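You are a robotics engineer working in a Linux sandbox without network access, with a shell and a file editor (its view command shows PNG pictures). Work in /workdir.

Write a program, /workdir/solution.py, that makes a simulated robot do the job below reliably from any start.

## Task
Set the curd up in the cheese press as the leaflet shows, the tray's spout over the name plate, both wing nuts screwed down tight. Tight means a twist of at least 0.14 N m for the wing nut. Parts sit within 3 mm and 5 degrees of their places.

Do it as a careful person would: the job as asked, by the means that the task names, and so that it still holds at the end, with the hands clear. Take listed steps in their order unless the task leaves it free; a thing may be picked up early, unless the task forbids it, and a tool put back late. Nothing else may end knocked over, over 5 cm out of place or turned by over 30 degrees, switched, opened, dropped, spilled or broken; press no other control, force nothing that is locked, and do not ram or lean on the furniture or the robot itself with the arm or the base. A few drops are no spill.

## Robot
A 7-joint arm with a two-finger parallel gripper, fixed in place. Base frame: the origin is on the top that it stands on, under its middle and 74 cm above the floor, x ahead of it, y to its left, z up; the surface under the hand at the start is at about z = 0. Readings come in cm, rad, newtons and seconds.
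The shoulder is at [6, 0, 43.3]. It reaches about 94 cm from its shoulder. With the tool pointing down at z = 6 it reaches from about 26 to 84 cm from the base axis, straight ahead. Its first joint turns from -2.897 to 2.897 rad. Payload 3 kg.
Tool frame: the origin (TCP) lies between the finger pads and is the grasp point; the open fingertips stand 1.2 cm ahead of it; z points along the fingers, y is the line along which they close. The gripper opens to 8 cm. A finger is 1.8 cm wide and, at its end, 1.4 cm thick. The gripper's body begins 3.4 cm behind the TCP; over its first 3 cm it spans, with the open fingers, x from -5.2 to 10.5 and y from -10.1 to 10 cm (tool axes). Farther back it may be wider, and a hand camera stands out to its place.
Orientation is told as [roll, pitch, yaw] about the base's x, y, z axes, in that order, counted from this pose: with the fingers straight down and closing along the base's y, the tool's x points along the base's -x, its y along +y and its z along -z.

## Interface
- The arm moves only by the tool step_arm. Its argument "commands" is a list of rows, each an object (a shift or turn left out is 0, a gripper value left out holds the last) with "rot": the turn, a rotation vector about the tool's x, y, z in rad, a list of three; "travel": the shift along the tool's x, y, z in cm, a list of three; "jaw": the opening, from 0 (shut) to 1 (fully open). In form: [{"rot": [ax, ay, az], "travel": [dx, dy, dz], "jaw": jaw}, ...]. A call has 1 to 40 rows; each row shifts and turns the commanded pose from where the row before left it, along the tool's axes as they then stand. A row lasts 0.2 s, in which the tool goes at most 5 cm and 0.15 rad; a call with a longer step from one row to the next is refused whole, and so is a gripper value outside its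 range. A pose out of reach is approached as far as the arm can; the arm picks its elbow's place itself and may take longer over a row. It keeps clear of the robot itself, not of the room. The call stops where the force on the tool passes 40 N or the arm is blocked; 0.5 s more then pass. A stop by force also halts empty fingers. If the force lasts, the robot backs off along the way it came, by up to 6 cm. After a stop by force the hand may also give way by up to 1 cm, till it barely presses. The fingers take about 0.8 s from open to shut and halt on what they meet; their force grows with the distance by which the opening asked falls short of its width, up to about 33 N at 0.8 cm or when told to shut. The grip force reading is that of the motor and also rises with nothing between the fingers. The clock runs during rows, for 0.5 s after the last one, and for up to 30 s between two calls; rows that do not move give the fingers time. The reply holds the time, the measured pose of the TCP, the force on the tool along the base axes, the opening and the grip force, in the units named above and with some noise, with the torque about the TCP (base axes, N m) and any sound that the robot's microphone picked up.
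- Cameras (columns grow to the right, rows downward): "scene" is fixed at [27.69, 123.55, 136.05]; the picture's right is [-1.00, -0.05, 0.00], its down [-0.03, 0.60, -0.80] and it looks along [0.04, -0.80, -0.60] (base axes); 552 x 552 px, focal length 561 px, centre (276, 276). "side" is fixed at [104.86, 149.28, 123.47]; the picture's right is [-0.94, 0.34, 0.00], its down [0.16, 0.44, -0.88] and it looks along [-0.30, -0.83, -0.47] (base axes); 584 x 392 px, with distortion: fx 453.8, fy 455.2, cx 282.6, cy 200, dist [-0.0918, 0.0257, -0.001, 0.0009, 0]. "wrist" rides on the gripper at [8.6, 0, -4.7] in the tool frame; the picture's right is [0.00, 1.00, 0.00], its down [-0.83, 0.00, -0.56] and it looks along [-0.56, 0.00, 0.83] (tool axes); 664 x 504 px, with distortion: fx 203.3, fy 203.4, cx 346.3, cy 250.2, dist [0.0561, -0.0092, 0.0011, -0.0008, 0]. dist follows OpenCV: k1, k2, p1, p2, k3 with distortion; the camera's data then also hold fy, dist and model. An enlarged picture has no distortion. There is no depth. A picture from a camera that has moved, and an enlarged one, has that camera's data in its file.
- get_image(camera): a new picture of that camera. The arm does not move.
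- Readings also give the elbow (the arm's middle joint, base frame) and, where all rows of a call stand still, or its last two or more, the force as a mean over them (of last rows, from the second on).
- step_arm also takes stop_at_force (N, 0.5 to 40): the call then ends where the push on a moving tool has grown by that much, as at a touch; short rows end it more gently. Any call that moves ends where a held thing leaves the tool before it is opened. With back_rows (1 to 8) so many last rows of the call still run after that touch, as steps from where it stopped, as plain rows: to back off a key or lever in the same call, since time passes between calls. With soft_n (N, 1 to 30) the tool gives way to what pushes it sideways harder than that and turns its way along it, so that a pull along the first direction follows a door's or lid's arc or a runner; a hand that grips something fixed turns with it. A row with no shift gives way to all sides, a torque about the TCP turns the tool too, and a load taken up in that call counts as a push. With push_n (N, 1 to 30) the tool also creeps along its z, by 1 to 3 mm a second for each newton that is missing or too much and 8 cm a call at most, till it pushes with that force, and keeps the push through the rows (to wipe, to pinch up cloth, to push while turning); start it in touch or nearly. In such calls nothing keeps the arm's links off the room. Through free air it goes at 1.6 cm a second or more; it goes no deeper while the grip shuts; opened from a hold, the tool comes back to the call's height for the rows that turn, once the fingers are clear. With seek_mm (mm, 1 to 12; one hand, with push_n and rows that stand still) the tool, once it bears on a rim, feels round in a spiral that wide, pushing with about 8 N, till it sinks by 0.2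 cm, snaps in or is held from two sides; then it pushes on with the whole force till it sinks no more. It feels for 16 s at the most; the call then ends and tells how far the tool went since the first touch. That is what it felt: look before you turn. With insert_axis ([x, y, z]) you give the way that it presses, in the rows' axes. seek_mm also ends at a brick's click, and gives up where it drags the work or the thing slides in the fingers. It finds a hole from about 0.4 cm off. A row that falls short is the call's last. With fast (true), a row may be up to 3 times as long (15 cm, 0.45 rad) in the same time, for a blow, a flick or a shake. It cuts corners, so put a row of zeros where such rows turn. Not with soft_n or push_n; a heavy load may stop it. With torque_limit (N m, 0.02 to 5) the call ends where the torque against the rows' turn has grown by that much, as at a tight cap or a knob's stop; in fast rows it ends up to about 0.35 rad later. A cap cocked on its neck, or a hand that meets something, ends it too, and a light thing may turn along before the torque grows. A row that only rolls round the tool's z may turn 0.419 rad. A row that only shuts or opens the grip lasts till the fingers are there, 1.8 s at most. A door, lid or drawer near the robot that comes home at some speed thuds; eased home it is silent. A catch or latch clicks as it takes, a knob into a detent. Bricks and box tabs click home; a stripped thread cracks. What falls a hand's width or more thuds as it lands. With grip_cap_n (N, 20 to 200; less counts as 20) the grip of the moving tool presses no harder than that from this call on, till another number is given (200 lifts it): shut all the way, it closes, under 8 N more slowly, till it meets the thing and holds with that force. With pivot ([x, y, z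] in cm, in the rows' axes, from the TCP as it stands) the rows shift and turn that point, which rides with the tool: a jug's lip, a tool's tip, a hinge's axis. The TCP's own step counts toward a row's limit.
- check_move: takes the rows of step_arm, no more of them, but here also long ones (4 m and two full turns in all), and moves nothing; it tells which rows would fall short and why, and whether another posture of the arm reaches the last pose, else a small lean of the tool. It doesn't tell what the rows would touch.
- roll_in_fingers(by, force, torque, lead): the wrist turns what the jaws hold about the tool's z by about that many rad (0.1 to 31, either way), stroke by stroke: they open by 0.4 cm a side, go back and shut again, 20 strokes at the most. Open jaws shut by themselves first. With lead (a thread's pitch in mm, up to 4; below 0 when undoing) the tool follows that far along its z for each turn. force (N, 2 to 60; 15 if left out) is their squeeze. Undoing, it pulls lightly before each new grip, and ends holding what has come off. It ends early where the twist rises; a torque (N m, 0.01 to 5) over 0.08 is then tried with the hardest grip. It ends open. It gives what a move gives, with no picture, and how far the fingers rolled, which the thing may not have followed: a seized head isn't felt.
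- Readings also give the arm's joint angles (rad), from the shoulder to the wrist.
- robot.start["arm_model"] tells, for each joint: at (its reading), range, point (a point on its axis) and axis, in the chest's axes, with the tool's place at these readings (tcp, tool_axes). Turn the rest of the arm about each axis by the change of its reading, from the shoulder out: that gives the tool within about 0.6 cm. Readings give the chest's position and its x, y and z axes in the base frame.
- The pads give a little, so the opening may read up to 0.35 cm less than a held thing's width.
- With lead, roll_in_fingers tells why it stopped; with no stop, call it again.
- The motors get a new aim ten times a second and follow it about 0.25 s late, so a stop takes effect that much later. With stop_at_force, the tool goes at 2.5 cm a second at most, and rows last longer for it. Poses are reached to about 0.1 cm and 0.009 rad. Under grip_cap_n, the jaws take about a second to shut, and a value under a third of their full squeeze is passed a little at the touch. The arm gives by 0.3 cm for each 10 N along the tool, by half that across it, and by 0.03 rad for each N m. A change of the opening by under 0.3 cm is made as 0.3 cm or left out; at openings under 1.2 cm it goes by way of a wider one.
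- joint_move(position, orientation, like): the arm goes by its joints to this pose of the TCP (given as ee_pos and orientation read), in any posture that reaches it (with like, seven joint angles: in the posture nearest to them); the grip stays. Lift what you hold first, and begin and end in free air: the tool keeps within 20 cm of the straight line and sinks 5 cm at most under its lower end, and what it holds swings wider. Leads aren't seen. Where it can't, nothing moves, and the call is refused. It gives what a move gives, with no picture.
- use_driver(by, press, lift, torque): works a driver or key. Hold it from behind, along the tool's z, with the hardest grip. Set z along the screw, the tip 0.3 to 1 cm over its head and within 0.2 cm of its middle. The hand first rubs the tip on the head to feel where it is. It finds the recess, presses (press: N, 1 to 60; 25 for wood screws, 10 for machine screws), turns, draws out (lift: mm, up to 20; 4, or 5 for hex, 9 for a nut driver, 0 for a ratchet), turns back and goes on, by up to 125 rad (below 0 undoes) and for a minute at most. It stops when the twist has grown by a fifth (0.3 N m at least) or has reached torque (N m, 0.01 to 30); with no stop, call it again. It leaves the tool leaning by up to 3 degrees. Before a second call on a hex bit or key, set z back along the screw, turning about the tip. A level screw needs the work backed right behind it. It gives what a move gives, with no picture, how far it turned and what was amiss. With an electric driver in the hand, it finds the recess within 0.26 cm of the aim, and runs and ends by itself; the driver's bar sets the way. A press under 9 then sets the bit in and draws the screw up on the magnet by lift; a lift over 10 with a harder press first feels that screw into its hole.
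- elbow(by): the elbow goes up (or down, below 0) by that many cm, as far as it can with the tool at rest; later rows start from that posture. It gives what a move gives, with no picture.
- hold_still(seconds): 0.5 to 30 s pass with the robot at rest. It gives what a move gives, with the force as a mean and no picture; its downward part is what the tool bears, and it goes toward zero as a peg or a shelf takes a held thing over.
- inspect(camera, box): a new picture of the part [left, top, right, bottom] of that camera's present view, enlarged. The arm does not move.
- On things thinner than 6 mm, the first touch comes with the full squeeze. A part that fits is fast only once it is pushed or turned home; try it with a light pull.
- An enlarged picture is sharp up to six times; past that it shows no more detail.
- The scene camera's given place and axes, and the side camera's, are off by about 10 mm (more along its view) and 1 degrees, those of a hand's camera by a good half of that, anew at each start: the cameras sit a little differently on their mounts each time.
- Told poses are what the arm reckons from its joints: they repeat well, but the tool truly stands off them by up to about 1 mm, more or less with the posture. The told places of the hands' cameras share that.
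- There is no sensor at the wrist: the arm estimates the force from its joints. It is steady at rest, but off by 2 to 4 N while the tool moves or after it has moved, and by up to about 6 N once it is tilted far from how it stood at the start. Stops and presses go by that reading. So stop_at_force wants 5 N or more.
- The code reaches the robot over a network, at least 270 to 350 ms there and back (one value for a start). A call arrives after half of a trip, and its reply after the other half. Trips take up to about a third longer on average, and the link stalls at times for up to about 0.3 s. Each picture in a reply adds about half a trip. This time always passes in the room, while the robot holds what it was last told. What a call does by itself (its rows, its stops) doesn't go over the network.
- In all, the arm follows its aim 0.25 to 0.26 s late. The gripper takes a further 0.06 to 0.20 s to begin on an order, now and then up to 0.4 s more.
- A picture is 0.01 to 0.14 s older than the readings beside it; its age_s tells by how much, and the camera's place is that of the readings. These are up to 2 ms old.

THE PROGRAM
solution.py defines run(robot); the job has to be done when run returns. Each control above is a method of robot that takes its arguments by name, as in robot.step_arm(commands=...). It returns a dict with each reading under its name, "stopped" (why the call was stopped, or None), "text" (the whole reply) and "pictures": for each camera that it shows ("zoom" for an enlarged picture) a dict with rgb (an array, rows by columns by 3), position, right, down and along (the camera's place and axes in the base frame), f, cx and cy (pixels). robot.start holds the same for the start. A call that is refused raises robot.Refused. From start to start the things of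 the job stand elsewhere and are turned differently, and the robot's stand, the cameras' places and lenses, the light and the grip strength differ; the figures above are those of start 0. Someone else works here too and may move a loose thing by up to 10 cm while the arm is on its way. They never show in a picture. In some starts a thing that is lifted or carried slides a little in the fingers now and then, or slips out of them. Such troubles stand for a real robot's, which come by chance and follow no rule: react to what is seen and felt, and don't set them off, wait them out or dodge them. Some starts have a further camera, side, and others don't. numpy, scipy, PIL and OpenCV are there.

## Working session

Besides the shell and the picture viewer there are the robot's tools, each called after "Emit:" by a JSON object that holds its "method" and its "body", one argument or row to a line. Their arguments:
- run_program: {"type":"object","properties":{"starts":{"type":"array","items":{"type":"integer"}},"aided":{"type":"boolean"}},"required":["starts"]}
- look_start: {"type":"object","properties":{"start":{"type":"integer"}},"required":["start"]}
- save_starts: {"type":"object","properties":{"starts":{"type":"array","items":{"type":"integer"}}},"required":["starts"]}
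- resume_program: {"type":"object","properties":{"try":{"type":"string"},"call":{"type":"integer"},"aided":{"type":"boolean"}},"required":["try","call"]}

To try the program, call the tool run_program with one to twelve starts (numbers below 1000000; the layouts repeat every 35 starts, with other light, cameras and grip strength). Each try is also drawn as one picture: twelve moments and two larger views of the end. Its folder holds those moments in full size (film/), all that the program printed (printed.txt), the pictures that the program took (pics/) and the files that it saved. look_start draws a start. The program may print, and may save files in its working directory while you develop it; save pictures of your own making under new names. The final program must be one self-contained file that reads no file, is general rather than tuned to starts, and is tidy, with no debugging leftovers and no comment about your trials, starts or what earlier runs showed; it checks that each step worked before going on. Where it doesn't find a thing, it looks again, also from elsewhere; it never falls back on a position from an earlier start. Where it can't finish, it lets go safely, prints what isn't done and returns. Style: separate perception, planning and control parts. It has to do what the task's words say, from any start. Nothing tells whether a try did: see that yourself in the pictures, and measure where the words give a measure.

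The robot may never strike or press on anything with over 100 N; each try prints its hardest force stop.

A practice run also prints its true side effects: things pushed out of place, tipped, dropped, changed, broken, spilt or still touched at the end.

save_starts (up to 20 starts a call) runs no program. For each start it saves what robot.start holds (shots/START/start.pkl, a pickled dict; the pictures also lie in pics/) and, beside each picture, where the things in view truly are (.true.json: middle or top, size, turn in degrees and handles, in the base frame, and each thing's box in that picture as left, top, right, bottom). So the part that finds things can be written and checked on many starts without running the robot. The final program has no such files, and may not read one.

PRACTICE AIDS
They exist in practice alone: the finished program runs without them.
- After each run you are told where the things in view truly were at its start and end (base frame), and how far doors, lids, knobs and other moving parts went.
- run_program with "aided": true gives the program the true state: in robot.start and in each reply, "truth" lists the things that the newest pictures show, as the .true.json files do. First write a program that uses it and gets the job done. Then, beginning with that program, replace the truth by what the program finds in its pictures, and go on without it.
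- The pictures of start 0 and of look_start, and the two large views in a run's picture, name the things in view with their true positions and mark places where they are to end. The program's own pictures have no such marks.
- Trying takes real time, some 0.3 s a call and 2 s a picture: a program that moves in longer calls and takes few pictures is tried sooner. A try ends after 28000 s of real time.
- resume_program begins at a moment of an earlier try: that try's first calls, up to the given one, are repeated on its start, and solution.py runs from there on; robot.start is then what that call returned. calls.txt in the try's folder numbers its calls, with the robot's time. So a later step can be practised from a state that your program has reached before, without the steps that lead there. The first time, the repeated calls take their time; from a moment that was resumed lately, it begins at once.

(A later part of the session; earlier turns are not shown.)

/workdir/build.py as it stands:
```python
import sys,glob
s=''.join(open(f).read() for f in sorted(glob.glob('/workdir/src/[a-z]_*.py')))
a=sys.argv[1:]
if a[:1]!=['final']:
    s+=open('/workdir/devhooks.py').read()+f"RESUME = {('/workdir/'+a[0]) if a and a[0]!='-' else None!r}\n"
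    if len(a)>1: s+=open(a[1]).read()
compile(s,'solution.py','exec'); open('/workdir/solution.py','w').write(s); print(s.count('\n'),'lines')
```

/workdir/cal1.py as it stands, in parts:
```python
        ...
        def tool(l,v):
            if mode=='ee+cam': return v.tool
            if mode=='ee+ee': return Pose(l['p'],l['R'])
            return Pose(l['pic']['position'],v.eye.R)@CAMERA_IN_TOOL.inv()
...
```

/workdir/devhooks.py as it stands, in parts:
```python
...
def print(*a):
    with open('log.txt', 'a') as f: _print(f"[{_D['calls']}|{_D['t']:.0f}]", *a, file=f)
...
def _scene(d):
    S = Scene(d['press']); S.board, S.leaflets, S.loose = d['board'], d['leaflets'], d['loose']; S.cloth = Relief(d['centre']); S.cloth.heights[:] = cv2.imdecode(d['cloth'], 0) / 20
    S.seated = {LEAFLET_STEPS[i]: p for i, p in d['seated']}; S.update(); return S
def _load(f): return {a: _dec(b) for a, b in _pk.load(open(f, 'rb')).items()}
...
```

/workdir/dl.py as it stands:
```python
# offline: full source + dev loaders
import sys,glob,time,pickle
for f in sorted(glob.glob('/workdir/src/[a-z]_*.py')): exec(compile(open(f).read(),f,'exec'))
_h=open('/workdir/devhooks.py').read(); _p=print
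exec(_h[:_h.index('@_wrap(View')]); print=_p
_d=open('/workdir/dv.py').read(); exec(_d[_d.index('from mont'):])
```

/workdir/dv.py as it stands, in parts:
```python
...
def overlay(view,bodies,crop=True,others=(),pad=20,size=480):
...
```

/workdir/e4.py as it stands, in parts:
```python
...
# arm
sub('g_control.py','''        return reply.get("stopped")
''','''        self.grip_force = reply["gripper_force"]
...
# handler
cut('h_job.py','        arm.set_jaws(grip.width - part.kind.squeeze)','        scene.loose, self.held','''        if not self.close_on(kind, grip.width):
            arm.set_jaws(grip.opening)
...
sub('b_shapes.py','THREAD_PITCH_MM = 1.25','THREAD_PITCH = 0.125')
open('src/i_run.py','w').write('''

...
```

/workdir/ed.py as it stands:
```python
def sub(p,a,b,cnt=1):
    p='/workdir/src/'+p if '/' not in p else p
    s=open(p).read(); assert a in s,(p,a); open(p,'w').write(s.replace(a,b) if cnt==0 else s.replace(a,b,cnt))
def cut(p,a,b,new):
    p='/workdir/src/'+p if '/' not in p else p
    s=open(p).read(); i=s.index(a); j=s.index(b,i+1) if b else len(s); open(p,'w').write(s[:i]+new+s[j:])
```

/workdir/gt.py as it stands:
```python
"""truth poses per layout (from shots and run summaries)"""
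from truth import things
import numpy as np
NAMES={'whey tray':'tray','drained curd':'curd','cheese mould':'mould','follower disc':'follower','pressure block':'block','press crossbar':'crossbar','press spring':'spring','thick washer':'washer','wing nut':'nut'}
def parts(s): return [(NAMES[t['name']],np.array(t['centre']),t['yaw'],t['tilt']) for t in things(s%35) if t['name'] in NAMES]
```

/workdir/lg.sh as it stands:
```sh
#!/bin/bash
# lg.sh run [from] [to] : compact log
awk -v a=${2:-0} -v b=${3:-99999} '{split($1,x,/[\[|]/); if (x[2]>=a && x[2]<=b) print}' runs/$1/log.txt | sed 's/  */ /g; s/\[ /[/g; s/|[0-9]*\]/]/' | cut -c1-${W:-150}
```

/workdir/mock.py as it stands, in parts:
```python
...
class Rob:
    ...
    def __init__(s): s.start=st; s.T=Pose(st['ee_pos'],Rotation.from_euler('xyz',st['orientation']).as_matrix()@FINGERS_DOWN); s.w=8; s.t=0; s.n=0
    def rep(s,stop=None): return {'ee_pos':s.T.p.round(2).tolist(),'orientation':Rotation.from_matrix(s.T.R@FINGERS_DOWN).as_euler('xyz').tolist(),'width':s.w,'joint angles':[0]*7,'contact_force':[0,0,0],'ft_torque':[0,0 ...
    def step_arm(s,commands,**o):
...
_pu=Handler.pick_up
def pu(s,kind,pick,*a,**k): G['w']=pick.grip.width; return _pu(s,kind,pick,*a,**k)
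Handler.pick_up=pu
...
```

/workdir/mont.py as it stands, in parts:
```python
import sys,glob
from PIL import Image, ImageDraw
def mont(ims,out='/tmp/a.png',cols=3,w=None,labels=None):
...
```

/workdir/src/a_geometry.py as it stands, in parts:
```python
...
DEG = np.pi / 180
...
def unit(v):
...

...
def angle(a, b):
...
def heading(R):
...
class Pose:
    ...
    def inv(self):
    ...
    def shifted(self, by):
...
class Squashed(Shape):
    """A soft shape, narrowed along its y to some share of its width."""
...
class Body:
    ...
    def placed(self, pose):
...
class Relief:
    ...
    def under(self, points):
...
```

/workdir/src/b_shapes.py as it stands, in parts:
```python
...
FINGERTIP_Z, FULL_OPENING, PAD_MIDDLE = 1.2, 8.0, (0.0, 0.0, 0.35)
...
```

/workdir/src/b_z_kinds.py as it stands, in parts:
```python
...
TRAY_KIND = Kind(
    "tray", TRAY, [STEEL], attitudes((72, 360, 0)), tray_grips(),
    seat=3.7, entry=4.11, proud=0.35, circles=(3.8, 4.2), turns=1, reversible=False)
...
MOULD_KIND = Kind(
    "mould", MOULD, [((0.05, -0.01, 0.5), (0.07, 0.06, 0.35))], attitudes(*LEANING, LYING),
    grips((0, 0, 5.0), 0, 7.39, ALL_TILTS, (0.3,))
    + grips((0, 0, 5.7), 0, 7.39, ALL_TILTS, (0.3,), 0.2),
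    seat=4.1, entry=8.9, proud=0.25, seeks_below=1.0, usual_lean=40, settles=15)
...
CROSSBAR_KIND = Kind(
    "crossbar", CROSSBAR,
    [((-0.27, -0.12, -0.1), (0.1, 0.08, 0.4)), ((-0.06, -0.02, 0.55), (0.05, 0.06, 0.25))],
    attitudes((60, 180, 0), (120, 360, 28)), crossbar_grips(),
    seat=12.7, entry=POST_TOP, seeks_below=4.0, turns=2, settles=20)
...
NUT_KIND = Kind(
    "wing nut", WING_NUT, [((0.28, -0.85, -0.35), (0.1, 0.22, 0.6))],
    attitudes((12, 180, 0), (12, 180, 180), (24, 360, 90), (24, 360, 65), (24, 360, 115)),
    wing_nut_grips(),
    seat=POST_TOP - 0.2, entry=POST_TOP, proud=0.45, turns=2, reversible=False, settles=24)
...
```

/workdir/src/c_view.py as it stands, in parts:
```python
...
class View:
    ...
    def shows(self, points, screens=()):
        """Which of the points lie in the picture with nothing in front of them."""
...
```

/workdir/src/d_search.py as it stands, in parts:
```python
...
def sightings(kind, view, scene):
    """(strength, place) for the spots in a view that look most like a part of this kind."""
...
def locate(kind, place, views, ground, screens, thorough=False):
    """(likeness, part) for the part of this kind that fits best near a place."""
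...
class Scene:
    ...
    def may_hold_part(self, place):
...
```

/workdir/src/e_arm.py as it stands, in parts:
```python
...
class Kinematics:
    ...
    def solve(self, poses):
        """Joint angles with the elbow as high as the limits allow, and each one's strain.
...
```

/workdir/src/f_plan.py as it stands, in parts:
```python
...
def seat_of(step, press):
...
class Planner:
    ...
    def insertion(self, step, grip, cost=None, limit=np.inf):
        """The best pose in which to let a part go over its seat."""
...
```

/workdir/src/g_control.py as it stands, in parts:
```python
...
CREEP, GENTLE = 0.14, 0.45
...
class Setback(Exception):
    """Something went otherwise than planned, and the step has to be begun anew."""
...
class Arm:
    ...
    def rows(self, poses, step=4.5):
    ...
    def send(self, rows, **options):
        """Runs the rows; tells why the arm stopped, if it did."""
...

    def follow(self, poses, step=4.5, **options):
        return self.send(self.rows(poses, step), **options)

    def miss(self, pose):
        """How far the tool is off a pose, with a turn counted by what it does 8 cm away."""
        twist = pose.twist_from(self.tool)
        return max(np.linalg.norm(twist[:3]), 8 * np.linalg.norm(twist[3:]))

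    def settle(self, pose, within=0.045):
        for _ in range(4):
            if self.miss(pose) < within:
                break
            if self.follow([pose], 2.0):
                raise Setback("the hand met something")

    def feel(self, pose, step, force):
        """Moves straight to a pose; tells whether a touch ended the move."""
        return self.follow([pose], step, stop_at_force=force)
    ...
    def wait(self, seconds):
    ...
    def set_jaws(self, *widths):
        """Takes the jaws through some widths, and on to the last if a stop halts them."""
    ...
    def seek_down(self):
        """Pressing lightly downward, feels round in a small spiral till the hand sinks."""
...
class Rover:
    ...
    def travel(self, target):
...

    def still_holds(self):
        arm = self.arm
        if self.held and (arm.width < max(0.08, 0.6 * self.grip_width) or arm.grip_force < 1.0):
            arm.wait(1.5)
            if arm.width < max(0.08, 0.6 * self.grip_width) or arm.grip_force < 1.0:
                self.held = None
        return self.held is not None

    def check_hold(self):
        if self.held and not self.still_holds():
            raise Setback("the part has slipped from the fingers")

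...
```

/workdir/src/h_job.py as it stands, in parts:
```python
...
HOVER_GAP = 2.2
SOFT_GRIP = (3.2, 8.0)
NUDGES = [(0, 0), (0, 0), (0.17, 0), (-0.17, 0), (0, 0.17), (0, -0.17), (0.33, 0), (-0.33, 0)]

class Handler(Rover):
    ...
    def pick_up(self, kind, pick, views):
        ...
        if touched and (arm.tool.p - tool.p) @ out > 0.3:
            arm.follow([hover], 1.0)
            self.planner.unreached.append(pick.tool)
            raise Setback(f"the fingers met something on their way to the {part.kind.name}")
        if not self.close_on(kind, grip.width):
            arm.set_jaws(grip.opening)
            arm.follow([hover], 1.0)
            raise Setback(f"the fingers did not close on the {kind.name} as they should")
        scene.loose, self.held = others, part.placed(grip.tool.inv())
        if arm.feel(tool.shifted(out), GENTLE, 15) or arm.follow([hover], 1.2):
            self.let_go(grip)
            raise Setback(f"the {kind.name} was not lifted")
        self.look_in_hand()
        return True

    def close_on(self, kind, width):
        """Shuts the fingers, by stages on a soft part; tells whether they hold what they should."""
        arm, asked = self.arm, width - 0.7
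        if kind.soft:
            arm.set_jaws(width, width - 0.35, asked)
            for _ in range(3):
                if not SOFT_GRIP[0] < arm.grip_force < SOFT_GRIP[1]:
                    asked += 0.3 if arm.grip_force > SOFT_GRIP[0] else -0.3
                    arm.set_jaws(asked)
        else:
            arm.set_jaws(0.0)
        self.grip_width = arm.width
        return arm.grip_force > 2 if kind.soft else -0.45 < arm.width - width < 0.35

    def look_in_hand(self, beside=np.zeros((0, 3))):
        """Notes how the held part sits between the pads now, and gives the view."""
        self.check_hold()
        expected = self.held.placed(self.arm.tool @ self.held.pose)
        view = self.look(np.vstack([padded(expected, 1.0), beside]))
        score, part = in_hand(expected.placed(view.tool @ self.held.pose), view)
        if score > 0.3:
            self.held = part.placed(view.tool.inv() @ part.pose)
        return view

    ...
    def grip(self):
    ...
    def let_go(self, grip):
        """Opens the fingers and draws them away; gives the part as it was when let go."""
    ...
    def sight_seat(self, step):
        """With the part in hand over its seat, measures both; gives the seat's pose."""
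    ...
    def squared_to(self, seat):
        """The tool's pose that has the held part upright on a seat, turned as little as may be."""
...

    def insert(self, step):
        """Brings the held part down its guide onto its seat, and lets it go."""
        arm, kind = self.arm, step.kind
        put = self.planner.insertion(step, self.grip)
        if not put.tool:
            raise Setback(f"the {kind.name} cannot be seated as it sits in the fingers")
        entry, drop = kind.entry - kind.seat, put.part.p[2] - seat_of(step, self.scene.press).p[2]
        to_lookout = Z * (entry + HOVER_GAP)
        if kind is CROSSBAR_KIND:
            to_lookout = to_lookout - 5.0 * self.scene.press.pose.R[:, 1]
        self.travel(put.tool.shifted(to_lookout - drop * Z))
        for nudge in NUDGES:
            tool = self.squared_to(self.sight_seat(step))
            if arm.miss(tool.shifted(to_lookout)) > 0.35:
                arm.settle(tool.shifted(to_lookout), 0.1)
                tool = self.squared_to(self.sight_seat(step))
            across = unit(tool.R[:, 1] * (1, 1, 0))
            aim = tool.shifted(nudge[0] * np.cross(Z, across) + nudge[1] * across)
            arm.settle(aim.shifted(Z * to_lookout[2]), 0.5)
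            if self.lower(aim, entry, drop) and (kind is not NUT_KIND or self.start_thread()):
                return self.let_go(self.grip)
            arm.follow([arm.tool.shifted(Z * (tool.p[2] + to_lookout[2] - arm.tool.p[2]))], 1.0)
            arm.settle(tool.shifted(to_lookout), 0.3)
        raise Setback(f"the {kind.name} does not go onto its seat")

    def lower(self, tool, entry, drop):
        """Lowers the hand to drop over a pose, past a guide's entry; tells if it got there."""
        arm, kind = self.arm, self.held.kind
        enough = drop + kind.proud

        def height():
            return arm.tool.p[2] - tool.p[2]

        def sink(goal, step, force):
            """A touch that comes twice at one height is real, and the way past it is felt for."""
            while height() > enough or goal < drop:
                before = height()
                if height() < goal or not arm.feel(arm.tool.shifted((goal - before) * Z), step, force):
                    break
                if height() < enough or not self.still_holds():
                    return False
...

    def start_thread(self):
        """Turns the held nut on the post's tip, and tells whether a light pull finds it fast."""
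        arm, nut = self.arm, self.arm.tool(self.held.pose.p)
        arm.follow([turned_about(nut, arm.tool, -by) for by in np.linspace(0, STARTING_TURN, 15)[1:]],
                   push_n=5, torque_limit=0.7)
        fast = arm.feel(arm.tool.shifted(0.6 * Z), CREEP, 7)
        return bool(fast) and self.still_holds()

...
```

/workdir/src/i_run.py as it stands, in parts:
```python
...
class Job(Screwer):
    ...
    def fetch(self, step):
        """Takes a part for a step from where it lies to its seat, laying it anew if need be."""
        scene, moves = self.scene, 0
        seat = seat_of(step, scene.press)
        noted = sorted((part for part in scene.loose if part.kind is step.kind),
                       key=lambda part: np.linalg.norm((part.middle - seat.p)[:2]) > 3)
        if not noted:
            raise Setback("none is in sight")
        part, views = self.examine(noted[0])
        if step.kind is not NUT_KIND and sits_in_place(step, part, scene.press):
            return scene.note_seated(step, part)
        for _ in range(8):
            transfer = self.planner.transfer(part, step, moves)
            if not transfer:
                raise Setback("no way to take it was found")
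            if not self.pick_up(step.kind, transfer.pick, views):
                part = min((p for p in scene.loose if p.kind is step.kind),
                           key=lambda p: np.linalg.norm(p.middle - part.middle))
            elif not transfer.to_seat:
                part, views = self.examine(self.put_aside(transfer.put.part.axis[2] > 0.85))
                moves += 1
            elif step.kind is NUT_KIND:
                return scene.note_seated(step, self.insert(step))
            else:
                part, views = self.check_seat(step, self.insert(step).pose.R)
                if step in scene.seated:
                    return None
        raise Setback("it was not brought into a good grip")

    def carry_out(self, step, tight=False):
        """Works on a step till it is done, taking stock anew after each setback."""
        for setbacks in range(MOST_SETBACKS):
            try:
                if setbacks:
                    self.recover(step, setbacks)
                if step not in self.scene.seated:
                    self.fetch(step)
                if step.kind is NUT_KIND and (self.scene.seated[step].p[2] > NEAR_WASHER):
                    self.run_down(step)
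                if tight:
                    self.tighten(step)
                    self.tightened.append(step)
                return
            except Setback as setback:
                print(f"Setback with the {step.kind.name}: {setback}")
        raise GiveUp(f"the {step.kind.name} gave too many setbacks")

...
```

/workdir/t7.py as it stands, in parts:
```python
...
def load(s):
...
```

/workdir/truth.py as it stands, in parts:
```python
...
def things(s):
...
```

```bash
cd /workdir; python3 - <<'E'
from ed import *
sub('h_job.py','SOFT_GRIP = (3.2, 8.0)\n','SOFT_SQUEEZE = 0.85\n')
cut('h_job.py','    def close_on(self','    def look_in_hand(','''    def close_on(self, kind, width):
        """Shuts the fingers on a part; tells whether they hold what they should.

        A soft part gets a single order, as the jaws begin each order with a hard push.
        """
        arm = self.arm
        if kind.soft:
            arm.send([{"jaw": (width - SOFT_SQUEEZE) / FULL_OPENING}, {}, {}, {}])
        else:
            arm.set_jaws(0.0)
        self.grip_width = arm.width
        return arm.grip_force > 2 if kind.soft else -0.45 < arm.width - width < 0.35

''')
sub('h_job.py','''        scene.loose, self.held = others, part.placed(grip.tool.inv())
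''','''        scene.loose, self.held = others, part.placed(grip.tool.inv())
        if kind.soft:
            self.squash_held()
''')
E
grep -n "squash\|Squashed" src/*.py; ./lg.sh 018_start41 0 140
```

```text
src/a_geometry.py:251:class Squashed(Shape):
src/h_job.py:56:            self.squash_held()
src/h_job.py:88:        squash = 0.7 if self.held.kind.soft else 0.0
src/h_job.py:89:        return Grip(self.held.pose.inv(), self.arm.width + squash, 0.0, True)
[20] SURVEY ['tra[-20. 7.]', 'cur[-33. -6.]', 'mou[-17. -13.]', 'fol[-28. -21.]', 'blo[25. 12.]', 'cro[3. -14.]', 'spr[15. 14.]', 'spr[8. 10.]', 'was[
[24] press [34.05 41.54 0.02] -90.18 0.72
[24] STEP tray 0 cpu 17
[28] exam tray at [-20.01 6.74 2.23] axis [-0. 0. 1.] [0.78, 0.68]
[28] plan seat=True 0.6+0.1 tilt 0>0 lean 0 grip [-2.6 -4.86 2.05] w 0.3 cpu 1
[38] hand 0.84 d [0.04 0.01 0.04] rot [-0.5 0.4 0. ] w 0.27
[40] hand 0.77 d [0. 0.01 -0. ] rot [-0.1 -0.2 0.1] w 0.27
[40] seat shift [0.01 0.03 0. ]
[46] lower True [-0.04 0.01 -0.03] drop 0.0 F [-2.1 -2.2 -0.5]
[52] seat check tray: 0.80 off [-0.01 0.01 -0.11] tilt 0.3 ok
[52] STEP curd 0 cpu 24
[56] exam curd at [-33.38 -5.9 3.53] axis [-0. 0. 1.] [0.83, 0.85]
[56] plan seat=True 0.1+0.7 tilt 15>15 lean 0 grip [-0.08 0. 3.29] w 5.8 cpu 1
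[64] STOP row 4: the held thing left the tool [28.22, 74.89, 4.33] [-1.7, -0.7, 0.1]
[66] STOP row 2: the held thing left the tool [28.23, 74.86, 4.4] [-1.0, 0.3, -0.4]
[67] STOP row 2: the held thing left the tool [28.24, 74.88, 4.46] [-1.6, 1.2, -0.3]
[68] STOP row 2: the held thing left the tool [28.27, 74.89, 4.5] [-1.7, 1.0, 0.5]
[70] close True 5.8 4.22 4.2
[71] STOP row 1: the held thing left the tool [28.29, 74.87, 4.53] [-2.5, -0.1, -1.2]
[73] Setback with the curd: the curd was not lifted
[79] press [34.05 41.56 0.01] -90.19 0.67
[91] SURVEY ['cur[-33. -6.]', 'mou[-17. -13.]', 'fol[-28. -21.]', 'blo[25. 12.]', 'cro[3. -14.]', 'spr[8. 10.]', 'spr[15. 14.]', 'was[24. 1.]', 'was[1
[97] Setback with the curd: the curd is not where it was noted
[103] press [34.07 41.54 -0. ] -90.13 0.7
[115] SURVEY ['cur[-33. -6.]', 'mou[-17. -13.]', 'fol[-28. -21.]', 'blo[25. 12.]', 'cro[3. -15.]', 'spr[8. 10.]', 'spr[16. 14.]', 'was[24. 1.]', 'was[
[121] Setback with the curd: the curd is not where it was noted
[127] press [34.08 41.56 -0.01] -90.15 0.71
[139] SURVEY ['cur[-34. -6.]', 'mou[-17. -13.]', 'fol[-28. -21.]', 'blo[25. 12.]', 'cro[3. -15.]', 'spr[8. 10.]', 'spr[15. 14.]', 'was[24. 1.]', 'was[
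```

```bash
cd /workdir; python3 - <<'E'
from ed import *
sub('h_job.py','''        if kind.soft:
            self.squash_held()
''','''        if kind.soft and abs(grip.tool.R[1, 1]) > 0.9:
            self.held.shape = Squashed(kind.shape, (arm.width + 0.05) / grip.width)
''')
sub('h_job.py','squash = 0.7 if self.held.kind.soft else 0.0','squash = SOFT_SQUEEZE * self.held.kind.soft')
sub('g_control.py','''    def follow(self, poses, step=4.5, **options):
        return self.send(self.rows(poses, step), **options)
''','''    def follow(self, poses, step=4.5, **options):
        """Moves through the poses, and goes on after a false alarm about the grip."""
        stopped = self.send(self.rows(poses, step), **options)
        if stopped and "left the tool" in stopped and self.grips_something():
            rest = poses[int(np.argmin([self.miss(pose) for pose in poses])):]
            stopped = self.send(self.rows(rest, step), **options)
        return stopped

    def grips_something(self, least_width=0.0):
        """Whether the jaws bear on a thing, at once or after a pause."""
        for pause in (1.5, 0):
            if self.width > max(0.08, least_width) and self.grip_force > 1.0:
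                return True
            if pause:
                self.wait(pause)
        return False
''')
cut('g_control.py','    def still_holds(self):','    def check_hold(','''    def still_holds(self):
        if self.held and not self.arm.grips_something(0.6 * self.grip_width):
            self.held = None
        return self.held is not None

''')
cut('h_job.py','    def insert(self, step):','    def start_thread(','''    def insert(self, step):
        """Brings the held part down its guide onto its seat, and lets it go."""
        for _ in range(3):
            put = self.planner.insertion(step, self.grip)
            if not put.tool:
                break
            if self.seat_from(step, put):
                return self.let_go(self.grip)
            self.planner.unreached.append(put.tool)
        raise Setback(f"the {step.kind.name} does not go onto its seat")

    def seat_from(self, step, put):
        """Tries to seat the held part with the hand as planned; tells whether it sits."""
        arm, kind = self.arm, step.kind
        entry, drop = kind.entry - kind.seat, put.part.p[2] - seat_of(step, self.scene.press).p[2]
        to_lookout = Z * (entry + HOVER_GAP)
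        if kind is CROSSBAR_KIND:
            to_lookout = to_lookout - 5.0 * self.scene.press.pose.R[:, 1]
        self.travel(put.tool.shifted(to_lookout - drop * Z))
        for tries, nudge in enumerate(NUDGES):
            tool = self.squared_to(self.sight_seat(step))
            if arm.miss(tool.shifted(to_lookout)) > 0.35:
                arm.settle(tool.shifted(to_lookout), 0.1)
                tool = self.squared_to(self.sight_seat(step))
            across = unit(tool.R[:, 1] * (1, 1, 0))
            aim = tool.shifted(nudge[0] * np.cross(Z, across) + nudge[1] * across)
            arm.settle(aim.shifted(Z * to_lookout[2]), 0.5)
            if self.lower(aim, entry, drop) and (kind is not NUT_KIND or self.start_thread()):
                return True
            height = arm.tool.p[2] - tool.p[2]
            arm.follow([arm.tool.shifted(Z * (to_lookout[2] - height))], 1.0)
            arm.settle(tool.shifted(to_lookout), 0.3)
            if tries and height > entry + 0.8:
                break
        return False

    def lower(self, tool, entry, drop):
        """Lowers the hand to drop over a pose, past a guide's entry; tells if it got there."""
        arm, kind = self.arm, self.held.kind
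        enough = drop + kind.proud

        def height():
            return arm.tool.p[2] - tool.p[2]

        def sink(goal, step, force):
            """A touch that comes twice at one height is real, and the way past it is felt for."""
            while height() > enough or goal < drop:
                before = height()
                if before < goal or not arm.feel(arm.tool.shifted((goal - before) * Z), step, force):
                    break
                if height() < enough or not self.still_holds():
                    return False
                if height() > before - 0.08:
                    if height() > kind.seeks_below:
                        return False
                    arm.seek_down()
                    if height() > before - 0.25 or height() < enough:
                        return False
            return True

        def level():
            """A crossbar that rests on a post swings between the pads, with no force to tell."""
            if kind is CROSSBAR_KIND:
                self.look_in_hand()
            return kind is not CROSSBAR_KIND or angle(arm.tool.R @ self.held.pose.axis, Z) < 2 * DEG

        if not arm.feel(tool.shifted((entry + 0.6) * Z), GENTLE, 6):
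            arm.settle(tool.shifted((entry + 0.6) * Z))
            if entry - drop < 1.3 or (sink(entry - 0.6, CREEP, 6) and level()
                                      and sink(drop + 0.6, GENTLE, 8)):
                sink(drop - 0.08, CREEP, 6)
        self.check_hold()
        return height() < enough

''')
sub('i_run.py','''            if not transfer:
                raise Setback("no way to take it was found")''','''            if not transfer:
                self.planner.unreached.clear()
                raise Setback("no way to take it was found")''')
sub('i_run.py','''        """Works on a step till it is done, taking stock anew after each setback."""
''','''        """Works on a step till it is done, taking stock anew after each setback."""
        self.planner.unreached.clear()
''')
sub('/workdir/mock.py',"'joint angles':[0]*7,","'joint angles':KIN.solve([s.T])[0][0].tolist(),")
sub('/workdir/mock.py',"G={}\n","G={}; KIN=Kinematics(st)\n")
sub('/workdir/mock.py',"(5 if 5<s.w<6 else 30)","(5 if 4.8<s.w<6 else 30)")
sub('/workdir/mock.py',"G['w']=pick.grip.width;","G['w']=pick.grip.width-.8*kind.soft;")
E
python3 build.py && time python3 mock.py runs/010_start6/survey_41.pkl 6; grep -v "hand\|seat shift\|exam" /tmp/mock/log.txt | cut -c1-150 | tail -30; ./lg.sh 018_start35 0 120
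```

```text
2806 lines
[344|340]      STOP force [34.0, 50.05, 20.03] [0, 0, 0]
[344|340]   thread True 0.6 [0 0 0] [0. 0. 0.]
[353|347]   nut -1 z 18.63 d [ 0. -0.  0.] dyaw -0 sup 0.80 q [ 1.06  0.42 -0.    2.13 -0.    0.58 -2.62]
[374|372]   nut -1 z 18.34 d [ 0. -0.  0.] dyaw 0 sup 0.80 q [ 1.06  0.43 -0.    2.13 -0.    0.58 -2.62]
[395|398]   nut -1 z 18.03 d [-0. -0.  0.] dyaw 0 sup 0.80 q [ 1.06  0.43 -0.    2.13 -0.    0.57 -2.62]
[417|424]   nut -1 z 17.71 d [ 0. -0.  0.] dyaw 0 sup 0.80 q [ 1.06  0.44 -0.    2.13 -0.    0.57 -2.62]
[424|430]   nut -1 z 17.65 d [ 0. -0.  0.] dyaw 0 sup 0.80 q [ 1.06  0.44 -0.    2.13 -0.    0.57 -2.62]
[426|431] STEP wing nut 1  cpu 46
[433|439]   plan seat=False 2.5+0.3 tilt 45>39 lean 6 grip [-0.02  0.57  1.6 ] w 4.2 cpu 2
[459|471]   plan seat=True 1.2+0.2 tilt 6>0 lean 0 grip [0.   0.   1.55] w 1.6 cpu 0
[474|484]   lower True [-0.01 -0.01 -0.08] drop 0.0 F [0 0 0]
[476|488]      STOP force [34.14, 33.05, 20.18] [0, 0, 0]
[476|488]   thread True 0.6 [0 0 0] [0. 0. 0.]
[485|495]   nut 1 z 18.63 d [0. 0. 0.] dyaw -0 sup 0.80 q [ 0.87  0.13 -0.    2.62 -0.    0.39 -2.62]
[506|521]   nut 1 z 18.34 d [0. 0. 0.] dyaw 0 sup 0.80 q [ 0.87  0.14 -0.    2.62 -0.    0.39 -2.62]
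[527|546]   nut 1 z 18.03 d [0. 0. 0.] dyaw 0 sup 0.80 q [ 0.87  0.15 -0.    2.62 -0.    0.38 -2.62]
[549|572]   nut 1 z 17.72 d [-0.  0.  0.] dyaw 0 sup 0.80 q [ 0.87  0.16 -0.    2.62 -0.    0.37 -2.62]
[556|578]   nut 1 z 17.65 d [-0.  0.  0.] dyaw 0 sup 0.80 q [ 0.87  0.16 -0.    2.62 -0.    0.37 -2.62]
[558|579] STEP wing nut 1 tight cpu 53
[567|590]   nut 1 z 17.65 d [-0.  0.  0.] dyaw 0 sup 0.80 q [ 0.87  0.16 -0.    2.62 -0.    0.36 -2.62]
[573|607]      STOP torque [34.14, 33.05, 19.5] [0, 0, 0]
[574|608]    stroke 1 z 17.56 True left 105 T/w/gf 0.0/5.2/0 0.8999999999999999/1.95/15
[578|611]   nut 1 z 17.56 d [-0.  0.  0.] dyaw 0 sup 0.80 q [ 0.87  0.16 -0.    2.62 -0.    0.36 -2.62]
[580|612] STEP wing nut -1 tight cpu 54
[589|623]   nut -1 z 17.65 d [ 0. -0.  0.] dyaw 0 sup 0.80 q [ 1.06  0.44 -0.    2.13 -0.    0.56 -2.62]
[596|645]      STOP torque [34.0, 50.05, 19.5] [0, 0, 0]
[597|646]    stroke -1 z 17.53 True left 0 T/w/gf 0.0/5.2/0 0.8999999999999999/1.95/15
[601|649]   nut -1 z 17.53 d [ 0. -0.  0.] dyaw 0 sup 0.80 q [ 1.06  0.44 -0.    2.13 -0.    0.56 -2.62]
[603|650] The press is set up, and both wing nuts are tight.
[606|651] END cpu 55
[20] SURVEY ['tra[-15. -13.]', 'cur[-31. 6.]', 'mou[-35. 19.]', 'fol[-32. -19.]', 'blo[3. 18.]', 'cro[1. -16.]', 'spr[21. 13.]', 'spr[15. 6.]', 'was[2
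[24] press [49.78 1.75 0.04] -134.92 0.68
[24] STEP tray 0 cpu 22
[26] Setback with the tray: the tray is not where it was noted
[32] press [49.82 1.74 0.07] -134.92 0.67
[44] SURVEY ['tra[-15. -13.]', 'cur[-31. 6.]', 'mou[-9. 19.]', 'fol[-32. -19.]', 'blo[4. 17.]', 'cro[1. -16.]', 'spr[21. 13.]', 'spr[15. 6.]', 'was[17
[46] Setback with the tray: the tray is not where it was noted
[52] press [49.82 1.74 0.04] -135.07 0.66
[64] SURVEY ['cur[-31. 6.]', 'mou[-14. -13.]', 'fol[-32. -19.]', 'blo[3. 17.]', 'cro[1. -17.]', 'spr[21. 13.]', 'spr[15. 6.]', 'was[24. 1.]', 'was[17.
[64] Setback with the tray: none is in sight
[70] press [49.81 1.72 -0. ] -135.03 0.7
[82] SURVEY ['tra[-13. -13.]', 'cur[-31. 6.]', 'mou[-40. 18.]', 'fol[-32. -19.]', 'blo[3. 17.]', 'cro[1. -17.]', 'spr[21. 13.]', 'spr[15. 6.]', 'was[2
[84] Setback with the tray: the tray is not where it was noted
[90] press [49.83 1.77 0.01] -135.09 0.69
[102] SURVEY ['tra[-38. 21.]', 'cur[-31. 6.]', 'mou[-14. -13.]', 'fol[-32. -19.]', 'blo[3. 18.]', 'cro[1. -17.]', 'spr[15. 6.]', 'spr[21. 13.]', 'was[
[104] Setback with the tray: the tray is not where it was noted
[110] press [49.84 1.7 0.04] -135.04 0.7
real	0m39.088s
user	0m53.754s
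sys	0m1.567s
```

```bash
cd /workdir; ls runs/018_start35 | grep -v "^ov_\|^hand" | head -50; python3 truth.py 0 | head -30; cat t6.py; cat dv.py
```

```text
calls.txt
check_150.pkl
exam_104.pkl
exam_166.pkl
exam_26.pkl
exam_46.pkl
exam_84.pkl
film
film.png
log.txt
pics
printed.txt
solution.py
start.pkl
state_24.pkl
survey_102.pkl
survey_122.pkl
survey_140.pkl
survey_162.pkl
survey_184.pkl
survey_20.pkl
survey_44.pkl
survey_64.pkl
survey_82.pkl
--- 0
   cheese mould             [50.8, 20.9, 4.5] [7.4, 7.4, 6.6] 159.0 0 [1.2, 7.8] {}
   cheese press bed         [49.9, 1.8, 9.7] [22.0, 13.0, 17.1] -135.0 0 [1.2, 18.3] {}
   cheese press leaflet     [86.8, 2.8, 13.3] [42.0, 19.3, 26.5] -135.0 0 [0.0, 26.5] {}
   drained curd             [76.2, 19.4, 3.6] [5.8, 5.8, 4.8] -150.0 0 [1.2, 6.0] {}
   follower disc            [58.8, 37.9, 2.5] [6.2, 6.2, 3.2] -91.0 19 [-0.5, 5.4] {}
   grey dairy board         [48.4, 3.2, 1.3] [68.0, 32.0, 2.5] -135.0 0 [0.0, 2.5] {}
   press crossbar           [37.5, 12.7, 1.9] [19.8, 2.8, 1.4] -82.0 0 [1.2, 2.6] {}
   press spring             [43.4, -12.7, 2.6] [1.6, 1.6, 2.8] -99.0 0 [1.2, 4.0] {}
   press spring             [44.0, -22.1, 2.6] [1.6, 1.6, 2.8] -79.0 0 [1.2, 4.0] {}
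   pressure block           [59.8, -13.0, 1.4] [3.8, 3.6, 2.8] -163.0 0 [0.0, 2.8] {}
   thick washer             [38.5, -11.0, 2.3] [2.4, 2.4, 0.5] -135.0 0 [2.0, 2.5] {}
   thick washer             [33.6, -15.9, 2.3] [2.4, 2.4, 0.5] -135.0 0 [2.0, 2.5] {}
   whey tray                [68.8, 11.1, 2.3] [10.0, 12.4, 2.2] -135.0 0 [1.2, 3.4] {}
   wing nut                 [22.3, -17.3, 2.1] [4.2, 1.7, 2.1] 25.0 90 [1.2, 2.9] {}
   wing nut                 [25.5, -10.6, 2.3] [4.2, 1.7, 2.1] -135.0 0 [1.2, 3.3] {}
   yellow t-shirt           [57.5, -28.5, 3.2] None None None None {'top_z': 11.2, 'lies_open': 0.19, 'neck': [62.7, -35.0, 0.3]}
from cal1 import *
from gt import parts
M=pickle.load(open('mounts.pkl','rb')); ims=[]; W={}
for s in (list(map(int,sys.argv[1:])) or BED):
    L=pickle.load(open(f'runs/009_start{s}/log.pkl','rb')); t0=time.time()
    mk=lambda tag:[View(l['pic'],l['p'],8,Pose(*M[s])) for l in L if l['tag']==tag]
    over,=mk('over'); V=mk('tile'); b0,=mk('bed0')
    sc,press=best(press_near(over,p) for p in press_candidates(over))
    sc,press=press_near(b0,press.pose.p)
    if press.pose.R[:,0]@bedpose(s).R[:,0]<0: press=press.turned(turn(Z*np.pi))
    sc,press=refit(press,[b0]+mk('bed'),(.4,.15),slack(1,.05,.1,3)); S=Scene(press)
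    g=np.zeros(3)
    for v in [over,b0]+V+mk('bed'): v.balance(S.board,S.screens,g); g=v.grey
    S.note_surroundings(over,V); t1=time.time(); S.note_loose_parts(V)
    o=f'== {s} {sc:.2f} {press.pose.twist_from(bedpose(s))[:3]} board {S.board.pose.twist_from(bedpose(s))[:2]} plate {np.max([name_plate_sides(press,v) for v in mk("bed")],0)} {t1-t0:.1f} {time.time()-t1:.1f} n={len(S.loose)}'
    for b in S.loose:
        d,tl=min([(np.linalg.norm(b.middle-c),tl) for nm,c,y,tl in parts(s) if nm in b.kind.name]); t=angle(b.pose.axis,Z)/DEG
        e=('' if d<.35 else f'(d{d:.1f})' if d<2 else f'X{press.pose.local(b.middle).round()}')+(f'(t{t:.0f}/{tl})' if d<2 and min(abs(t-tl),abs(180-t-tl))>6 else '')
        if e: o+=' '+b.kind.name+e
    print(o,flush=True)
    W[s]=dict(press=(press.pose.p,press.pose.R),leaf=(S.leaflets[0].pose.p,S.leaflets[0].pose.R),cloth=S.cloth.heights.astype(np.float16),parts=[(b.kind.name,b.pose.p,b.pose.R) for b in S.loose])
if len(W)==12: pickle.dump(W,open('worlds.pkl','wb'))
import sys,pickle,glob,time,json
for f in sorted(glob.glob('/workdir/src/[a-f]_*.py')): exec(compile(open(f).read(),f,'exec'))
from mont import mont
from PIL import Image
np.set_printoptions(precision=2,suppress=True,linewidth=180)
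def overlay(view,bodies,crop=True,others=(),pad=20,size=480):
    im=np.ascontiguousarray((255*np.clip(view.rgb/255.,0,1)**.7).astype(np.uint8)); U=[np.zeros((0,2))]
    for b in bodies:
        (P,),T,(vis,)=b.shape.edges(b.pose.local([view.eye.p])); W=b.pose(P[vis])
        U.append(view.project(W[view.shows(W,others)]))
    U=np.vstack(U); lo=np.zeros(2);hi=np.array(im.shape[1::-1],float)
    if crop and len(U):
        c=(U.min(0)+U.max(0))/2; h=(U.max(0)-U.min(0)).max()/2+pad; lo=c-h; hi=c+h
    s=size/(hi-lo)[0]
    M=np.array([[s,0,-lo[0]*s],[0,s,-lo[1]*s]]); im=cv2.warpAffine(im,M,(size,int((hi-lo)[1]*s+.5)),flags=cv2.INTER_CUBIC)
    for u in (U-lo)*s: cv2.circle(im,(int(u[0]*16),int(u[1]*16)),11,(255,0,255),-1,cv2.LINE_AA,4)
    return im
def loadpic(f):
    p=json.load(open(f[:-4]+'.json')); p['rgb']=np.array(Image.open(f).convert('RGB')); return p
def picview(f,opening=8):
    p=loadpic(f); v=View(p,np.zeros(3),opening); return View(p,np.array(p['position'])-v.eye.p,opening)
def yawof(R): return np.degrees(np.arctan2(R[1,0],R[0,0]))
```

```bash
cd /workdir; cat > /tmp/q.py <<'E'
exec(open('/workdir/dl.py').read())
d=_load('/workdir/runs/018_start35/survey_20.pkl'); S=_scene(d)
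ims=[overlay(v,[p for p in d['loose'] if p.kind in (TRAY_KIND,MOULD_KIND)],size=(600,455)) if False else overlay(v,[p for p in d['loose'] if p.kind in (TRAY_KIND,MOULD_KIND)]) for v in d['views']]
mont(ims,cols=3)
E
python3 /tmp/q.py
```

```text
(no output)
```

View /tmp/a.png

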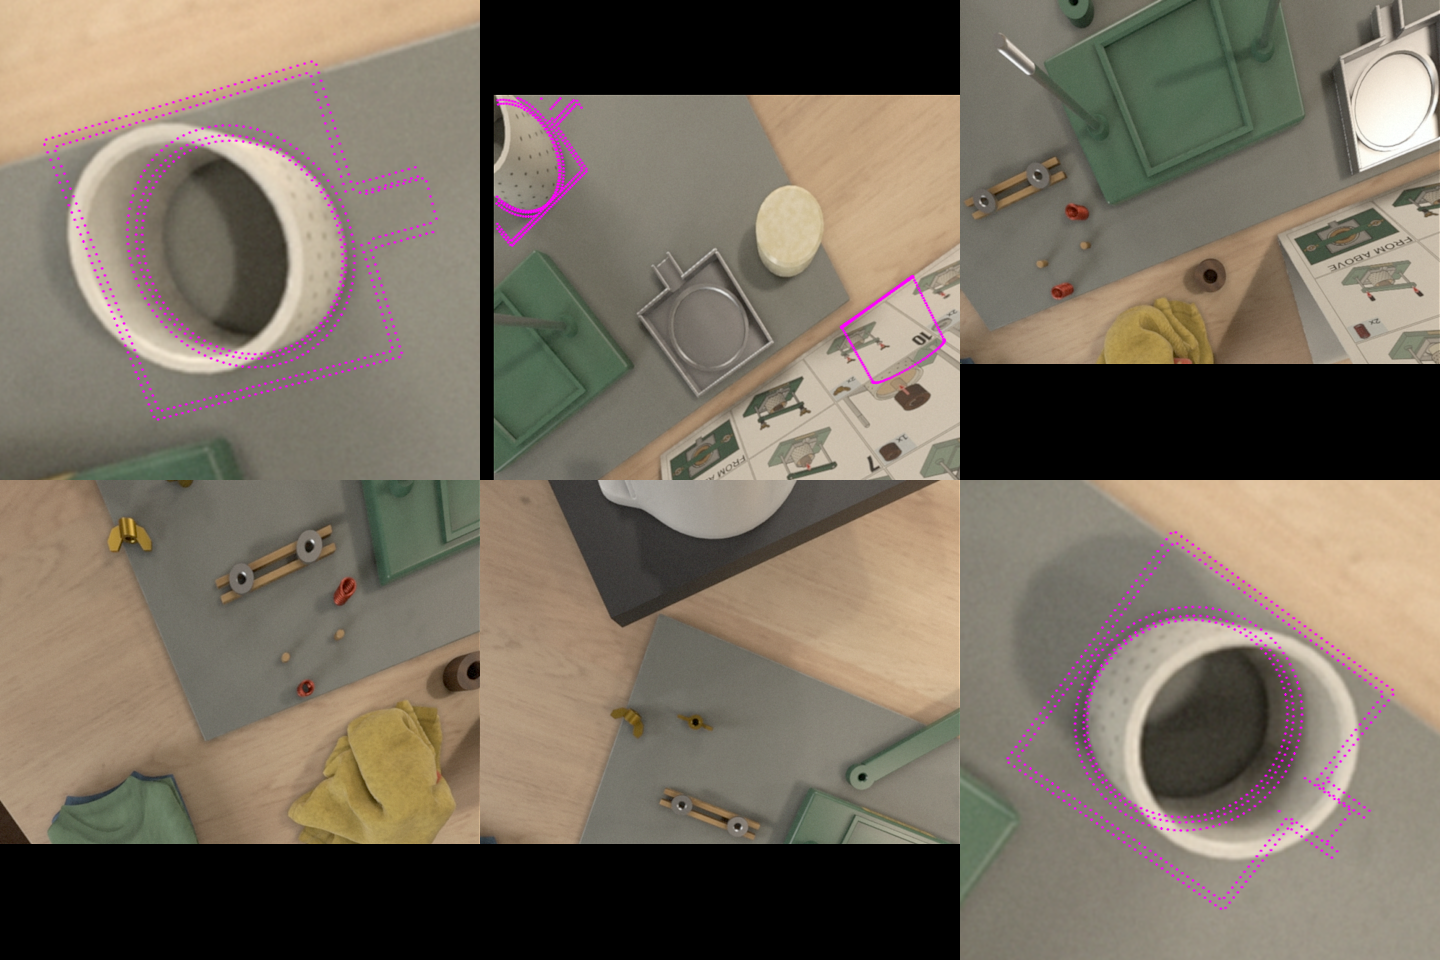

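```bash
cd /workdir; cat > /tmp/q.py <<'E'
exec(open('/workdir/dl.py').read())
for n in (20,44,64,82):
    d=_load(f'/workdir/runs/018_start35/survey_{n}.pkl'); S=_scene(d); V=d['views']; B=S.press.pose
    print(n,'leaflet',[l.pose.p for l in S.leaflets], [np.degrees(heading(l.pose.R)) for l in S.leaflets])
    spots=sorted((s+(i,) for i,v in enumerate(V) for s in sightings(TRAY_KIND,v,S)),key=lambda s:-s[0])
    print([(round(float(a),2),p[:2].round(),i) for a,p,i in spots[:8]])
    pl=np.array([69.6,10.3,2.3]); print('may',S.may_hold_part(pl),S.standing.under(pl),S.ground.under(pl),S.cloth.under(pl),[bool(v.shows(pl[None],S.screens)[0]) for v in V])
    sc,p=locate(TRAY_KIND,pl,V,S.ground,S.screens); print(sc,p and p.middle)
E
python3 /tmp/q.py
```

```text
20 leaflet [array([87.76, -7.42, -0.03])] [np.float64(-4.8105730476784805)]
[(0.77, array([49., 20.]), 0), (0.75, array([52., 23.]), 5), (0.34, array([64.,  1.]), 2), (0.34, array([ 42., -11.]), 3), (0.33, array([41.,  7.]), 4), (0.32, array([ 41., -11.]), 2), (0.31, array([51., 21.]), 1), (0.3, array([ 38., -16.]), 5)]
may False 8.758365 1.1999952 0.0 [False, False, False, False, False, False]
0.0 None
44 leaflet [array([87.76, -7.42, -0.03])] [np.float64(-4.8105730476784805)]
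[(0.77, array([49., 20.]), 0), (0.55, array([51., 21.]), 5), (0.35, array([ 41., -10.]), 5), (0.34, array([ 41., -11.]), 3), (0.34, array([65.,  2.]), 1), (0.32, array([64.,  1.]), 2), (0.32, array([ 41., -11.]), 2), (0.3, array([ 39., -16.]), 2)]
may False 8.758365 1.1999952 0.0 [False, False, False, False, False, False]
0.0 None
64 leaflet [array([87.76, -7.42, -0.03])] [np.float64(-4.8105730476784805)]
[(0.76, array([51., 21.]), 5), (0.71, array([47., 27.]), 2), (0.67, array([47., 19.]), 0), (0.37, array([75., 19.]), 1), (0.33, array([64.,  1.]), 2), (0.32, array([ 41., -11.]), 4), (0.32, array([80., 15.]), 1), (0.31, array([75., 18.]), 0)]
may False 8.758365 1.1999952 0.0 [False, False, False, False, False, False]
0.0 None
82 leaflet [array([87.76, -7.42, -0.03])] [np.float64(-4.8105730476784805)]
[(0.74, array([53., 23.]), 5), (0.72, array([49., 18.]), 0), (0.34, array([95., 20.]), 1), (0.33, array([64.,  1.]), 2), (0.33, array([ 41., -11.]), 4), (0.32, array([51., 21.]), 1), (0.31, array([ 41., -12.]), 2), (0.3, array([ 44., -17.]), 4)]
may False 8.758365 1.1999952 0.0 [False, False, False, False, False, False]
0.0 None
```

```bash
cd /workdir; cat gt.py | head -40; cat truth.py; cat > /tmp/q.py <<'E'
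import json,glob,numpy as np
for s in range(35):
    T={}
    for f in glob.glob(f'/workdir/shots/{s}/**/*.true.json',recursive=True):
        j=json.load(open(f))
        for t in (j if isinstance(j,list) else j.get('things',j)):
            T[t.get('name',t.get('thing'))]=t
    if s==0: print(T['cheese press leaflet'])
    b=T['cheese press bed']; l=T.get('cheese press leaflet')
    if not l: print(s,'none'); continue
    a=np.radians(b.get('turn',b.get('turn_deg'))); R=np.array([[np.cos(a),-np.sin(a)],[np.sin(a),np.cos(a)]])
    print(s,((np.array(l['middle'])-b['middle'])[:2]@R).round(1),(l.get('turn',l.get('turn_deg'))-np.degrees(a)+180)%360-180,l['size'],end=' | ')
E
python3 /tmp/q.py
```

```text
"""truth poses per layout (from shots and run summaries)"""
from truth import things
import numpy as np
NAMES={'whey tray':'tray','drained curd':'curd','cheese mould':'mould','follower disc':'follower','pressure block':'block','press crossbar':'crossbar','press spring':'spring','thick washer':'washer','wing nut':'nut'}
def parts(s): return [(NAMES[t['name']],np.array(t['centre']),t['yaw'],t['tilt']) for t in things(s%35) if t['name'] in NAMES]
import json,glob,sys
def things(s):
    out=[]
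    for f in sorted(glob.glob(f'/workdir/shots/{s}/pics/*.true.json')):
        for t in json.load(open(f))['things']:
            if not any(o['name']==t['name'] and o['centre']==t['centre'] for o in out): out.append(t)
    return out
if __name__=='__main__':
    for s in sys.argv[1:]:
        print('---',s)
        for t in sorted(things(s),key=lambda t:t['name']):
            print('  ',t['name'].ljust(24),t['centre'],t.get('size'),t.get('yaw'),t.get('tilt'),t.get('foot_top_z'), {k:v for k,v in t.items() if k not in('name','centre','size','yaw','tilt','foot_top_z','box','corners','own_corners')})
{'name': 'cheese press leaflet', 'centre': [86.8, 2.8, 13.3], 'size': [42.0, 19.3, 26.5], 'yaw': -135.0, 'tilt': 0, 'foot_top_z': [0.0, 26.5], 'box': [8, 283, 177, 439]}AttributeError: 'NoneType' object has no attribute 'radians'

The above exception was the direct cause of the following exception:

Traceback (most recent call last):
  File "/tmp/q.py", line 11, in <module>
    a=np.radians(b.get('turn',b.get('turn_deg'))); R=np.array([[np.cos(a),-np.sin(a)],[np.sin(a),np.cos(a)]])
TypeError: loop of ufunc does not support argument 0 of type NoneType which has no callable radians method
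```

```bash
cd /workdir; cat > /tmp/q.py <<'E'
import sys; sys.path.insert(0,'/workdir')
from truth import things
import numpy as np
for s in range(35):
    T={t['name']:t for t in things(s)}
    b=T['cheese press bed']; l=T.get('cheese press leaflet')
    if not l: print(s,'none'); continue
    a=np.radians(b['yaw']); R=np.array([[np.cos(a),-np.sin(a)],[np.sin(a),np.cos(a)]])
    print(s,((np.array(l['centre'])-b['centre'])[:2]@R).round(1),(l['yaw']-np.degrees(a)+180)%360-180,l['size'],end=' | ')
E
python3 /tmp/q.py; cat > /tmp/q.py <<'E'
exec(open('/workdir/dl.py').read())
import os
fs=sorted(glob.glob('/workdir/runs/018_start35/pics/*.png'))[:12]; print([os.path.basename(f) for f in fs])
mont([np.array(Image.open(f).convert('RGB')) for f in fs[:6]],cols=3)
E
python3 /tmp/q.py
```

```text
0 [-26.8  25.4] 0.0 [42.0, 19.3, 26.5] | ['000_scene.png', '000_side.png', '000_wrist.png', '002_wrist.png', '005_zoom.png', '006_zoom.png', '007_zoom.png', '010_zoom.png', '012_zoom.png', '015_zoom.png', '017_zoom.png', '020_zoom.png']Traceback (most recent call last):
  File "/tmp/q.py", line 6, in <module>
    b=T['cheese press bed']; l=T.get('cheese press leaflet')
      ~^^^^^^^^^^^^^^^^^^^^
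KeyError: 'cheese press bed'
```

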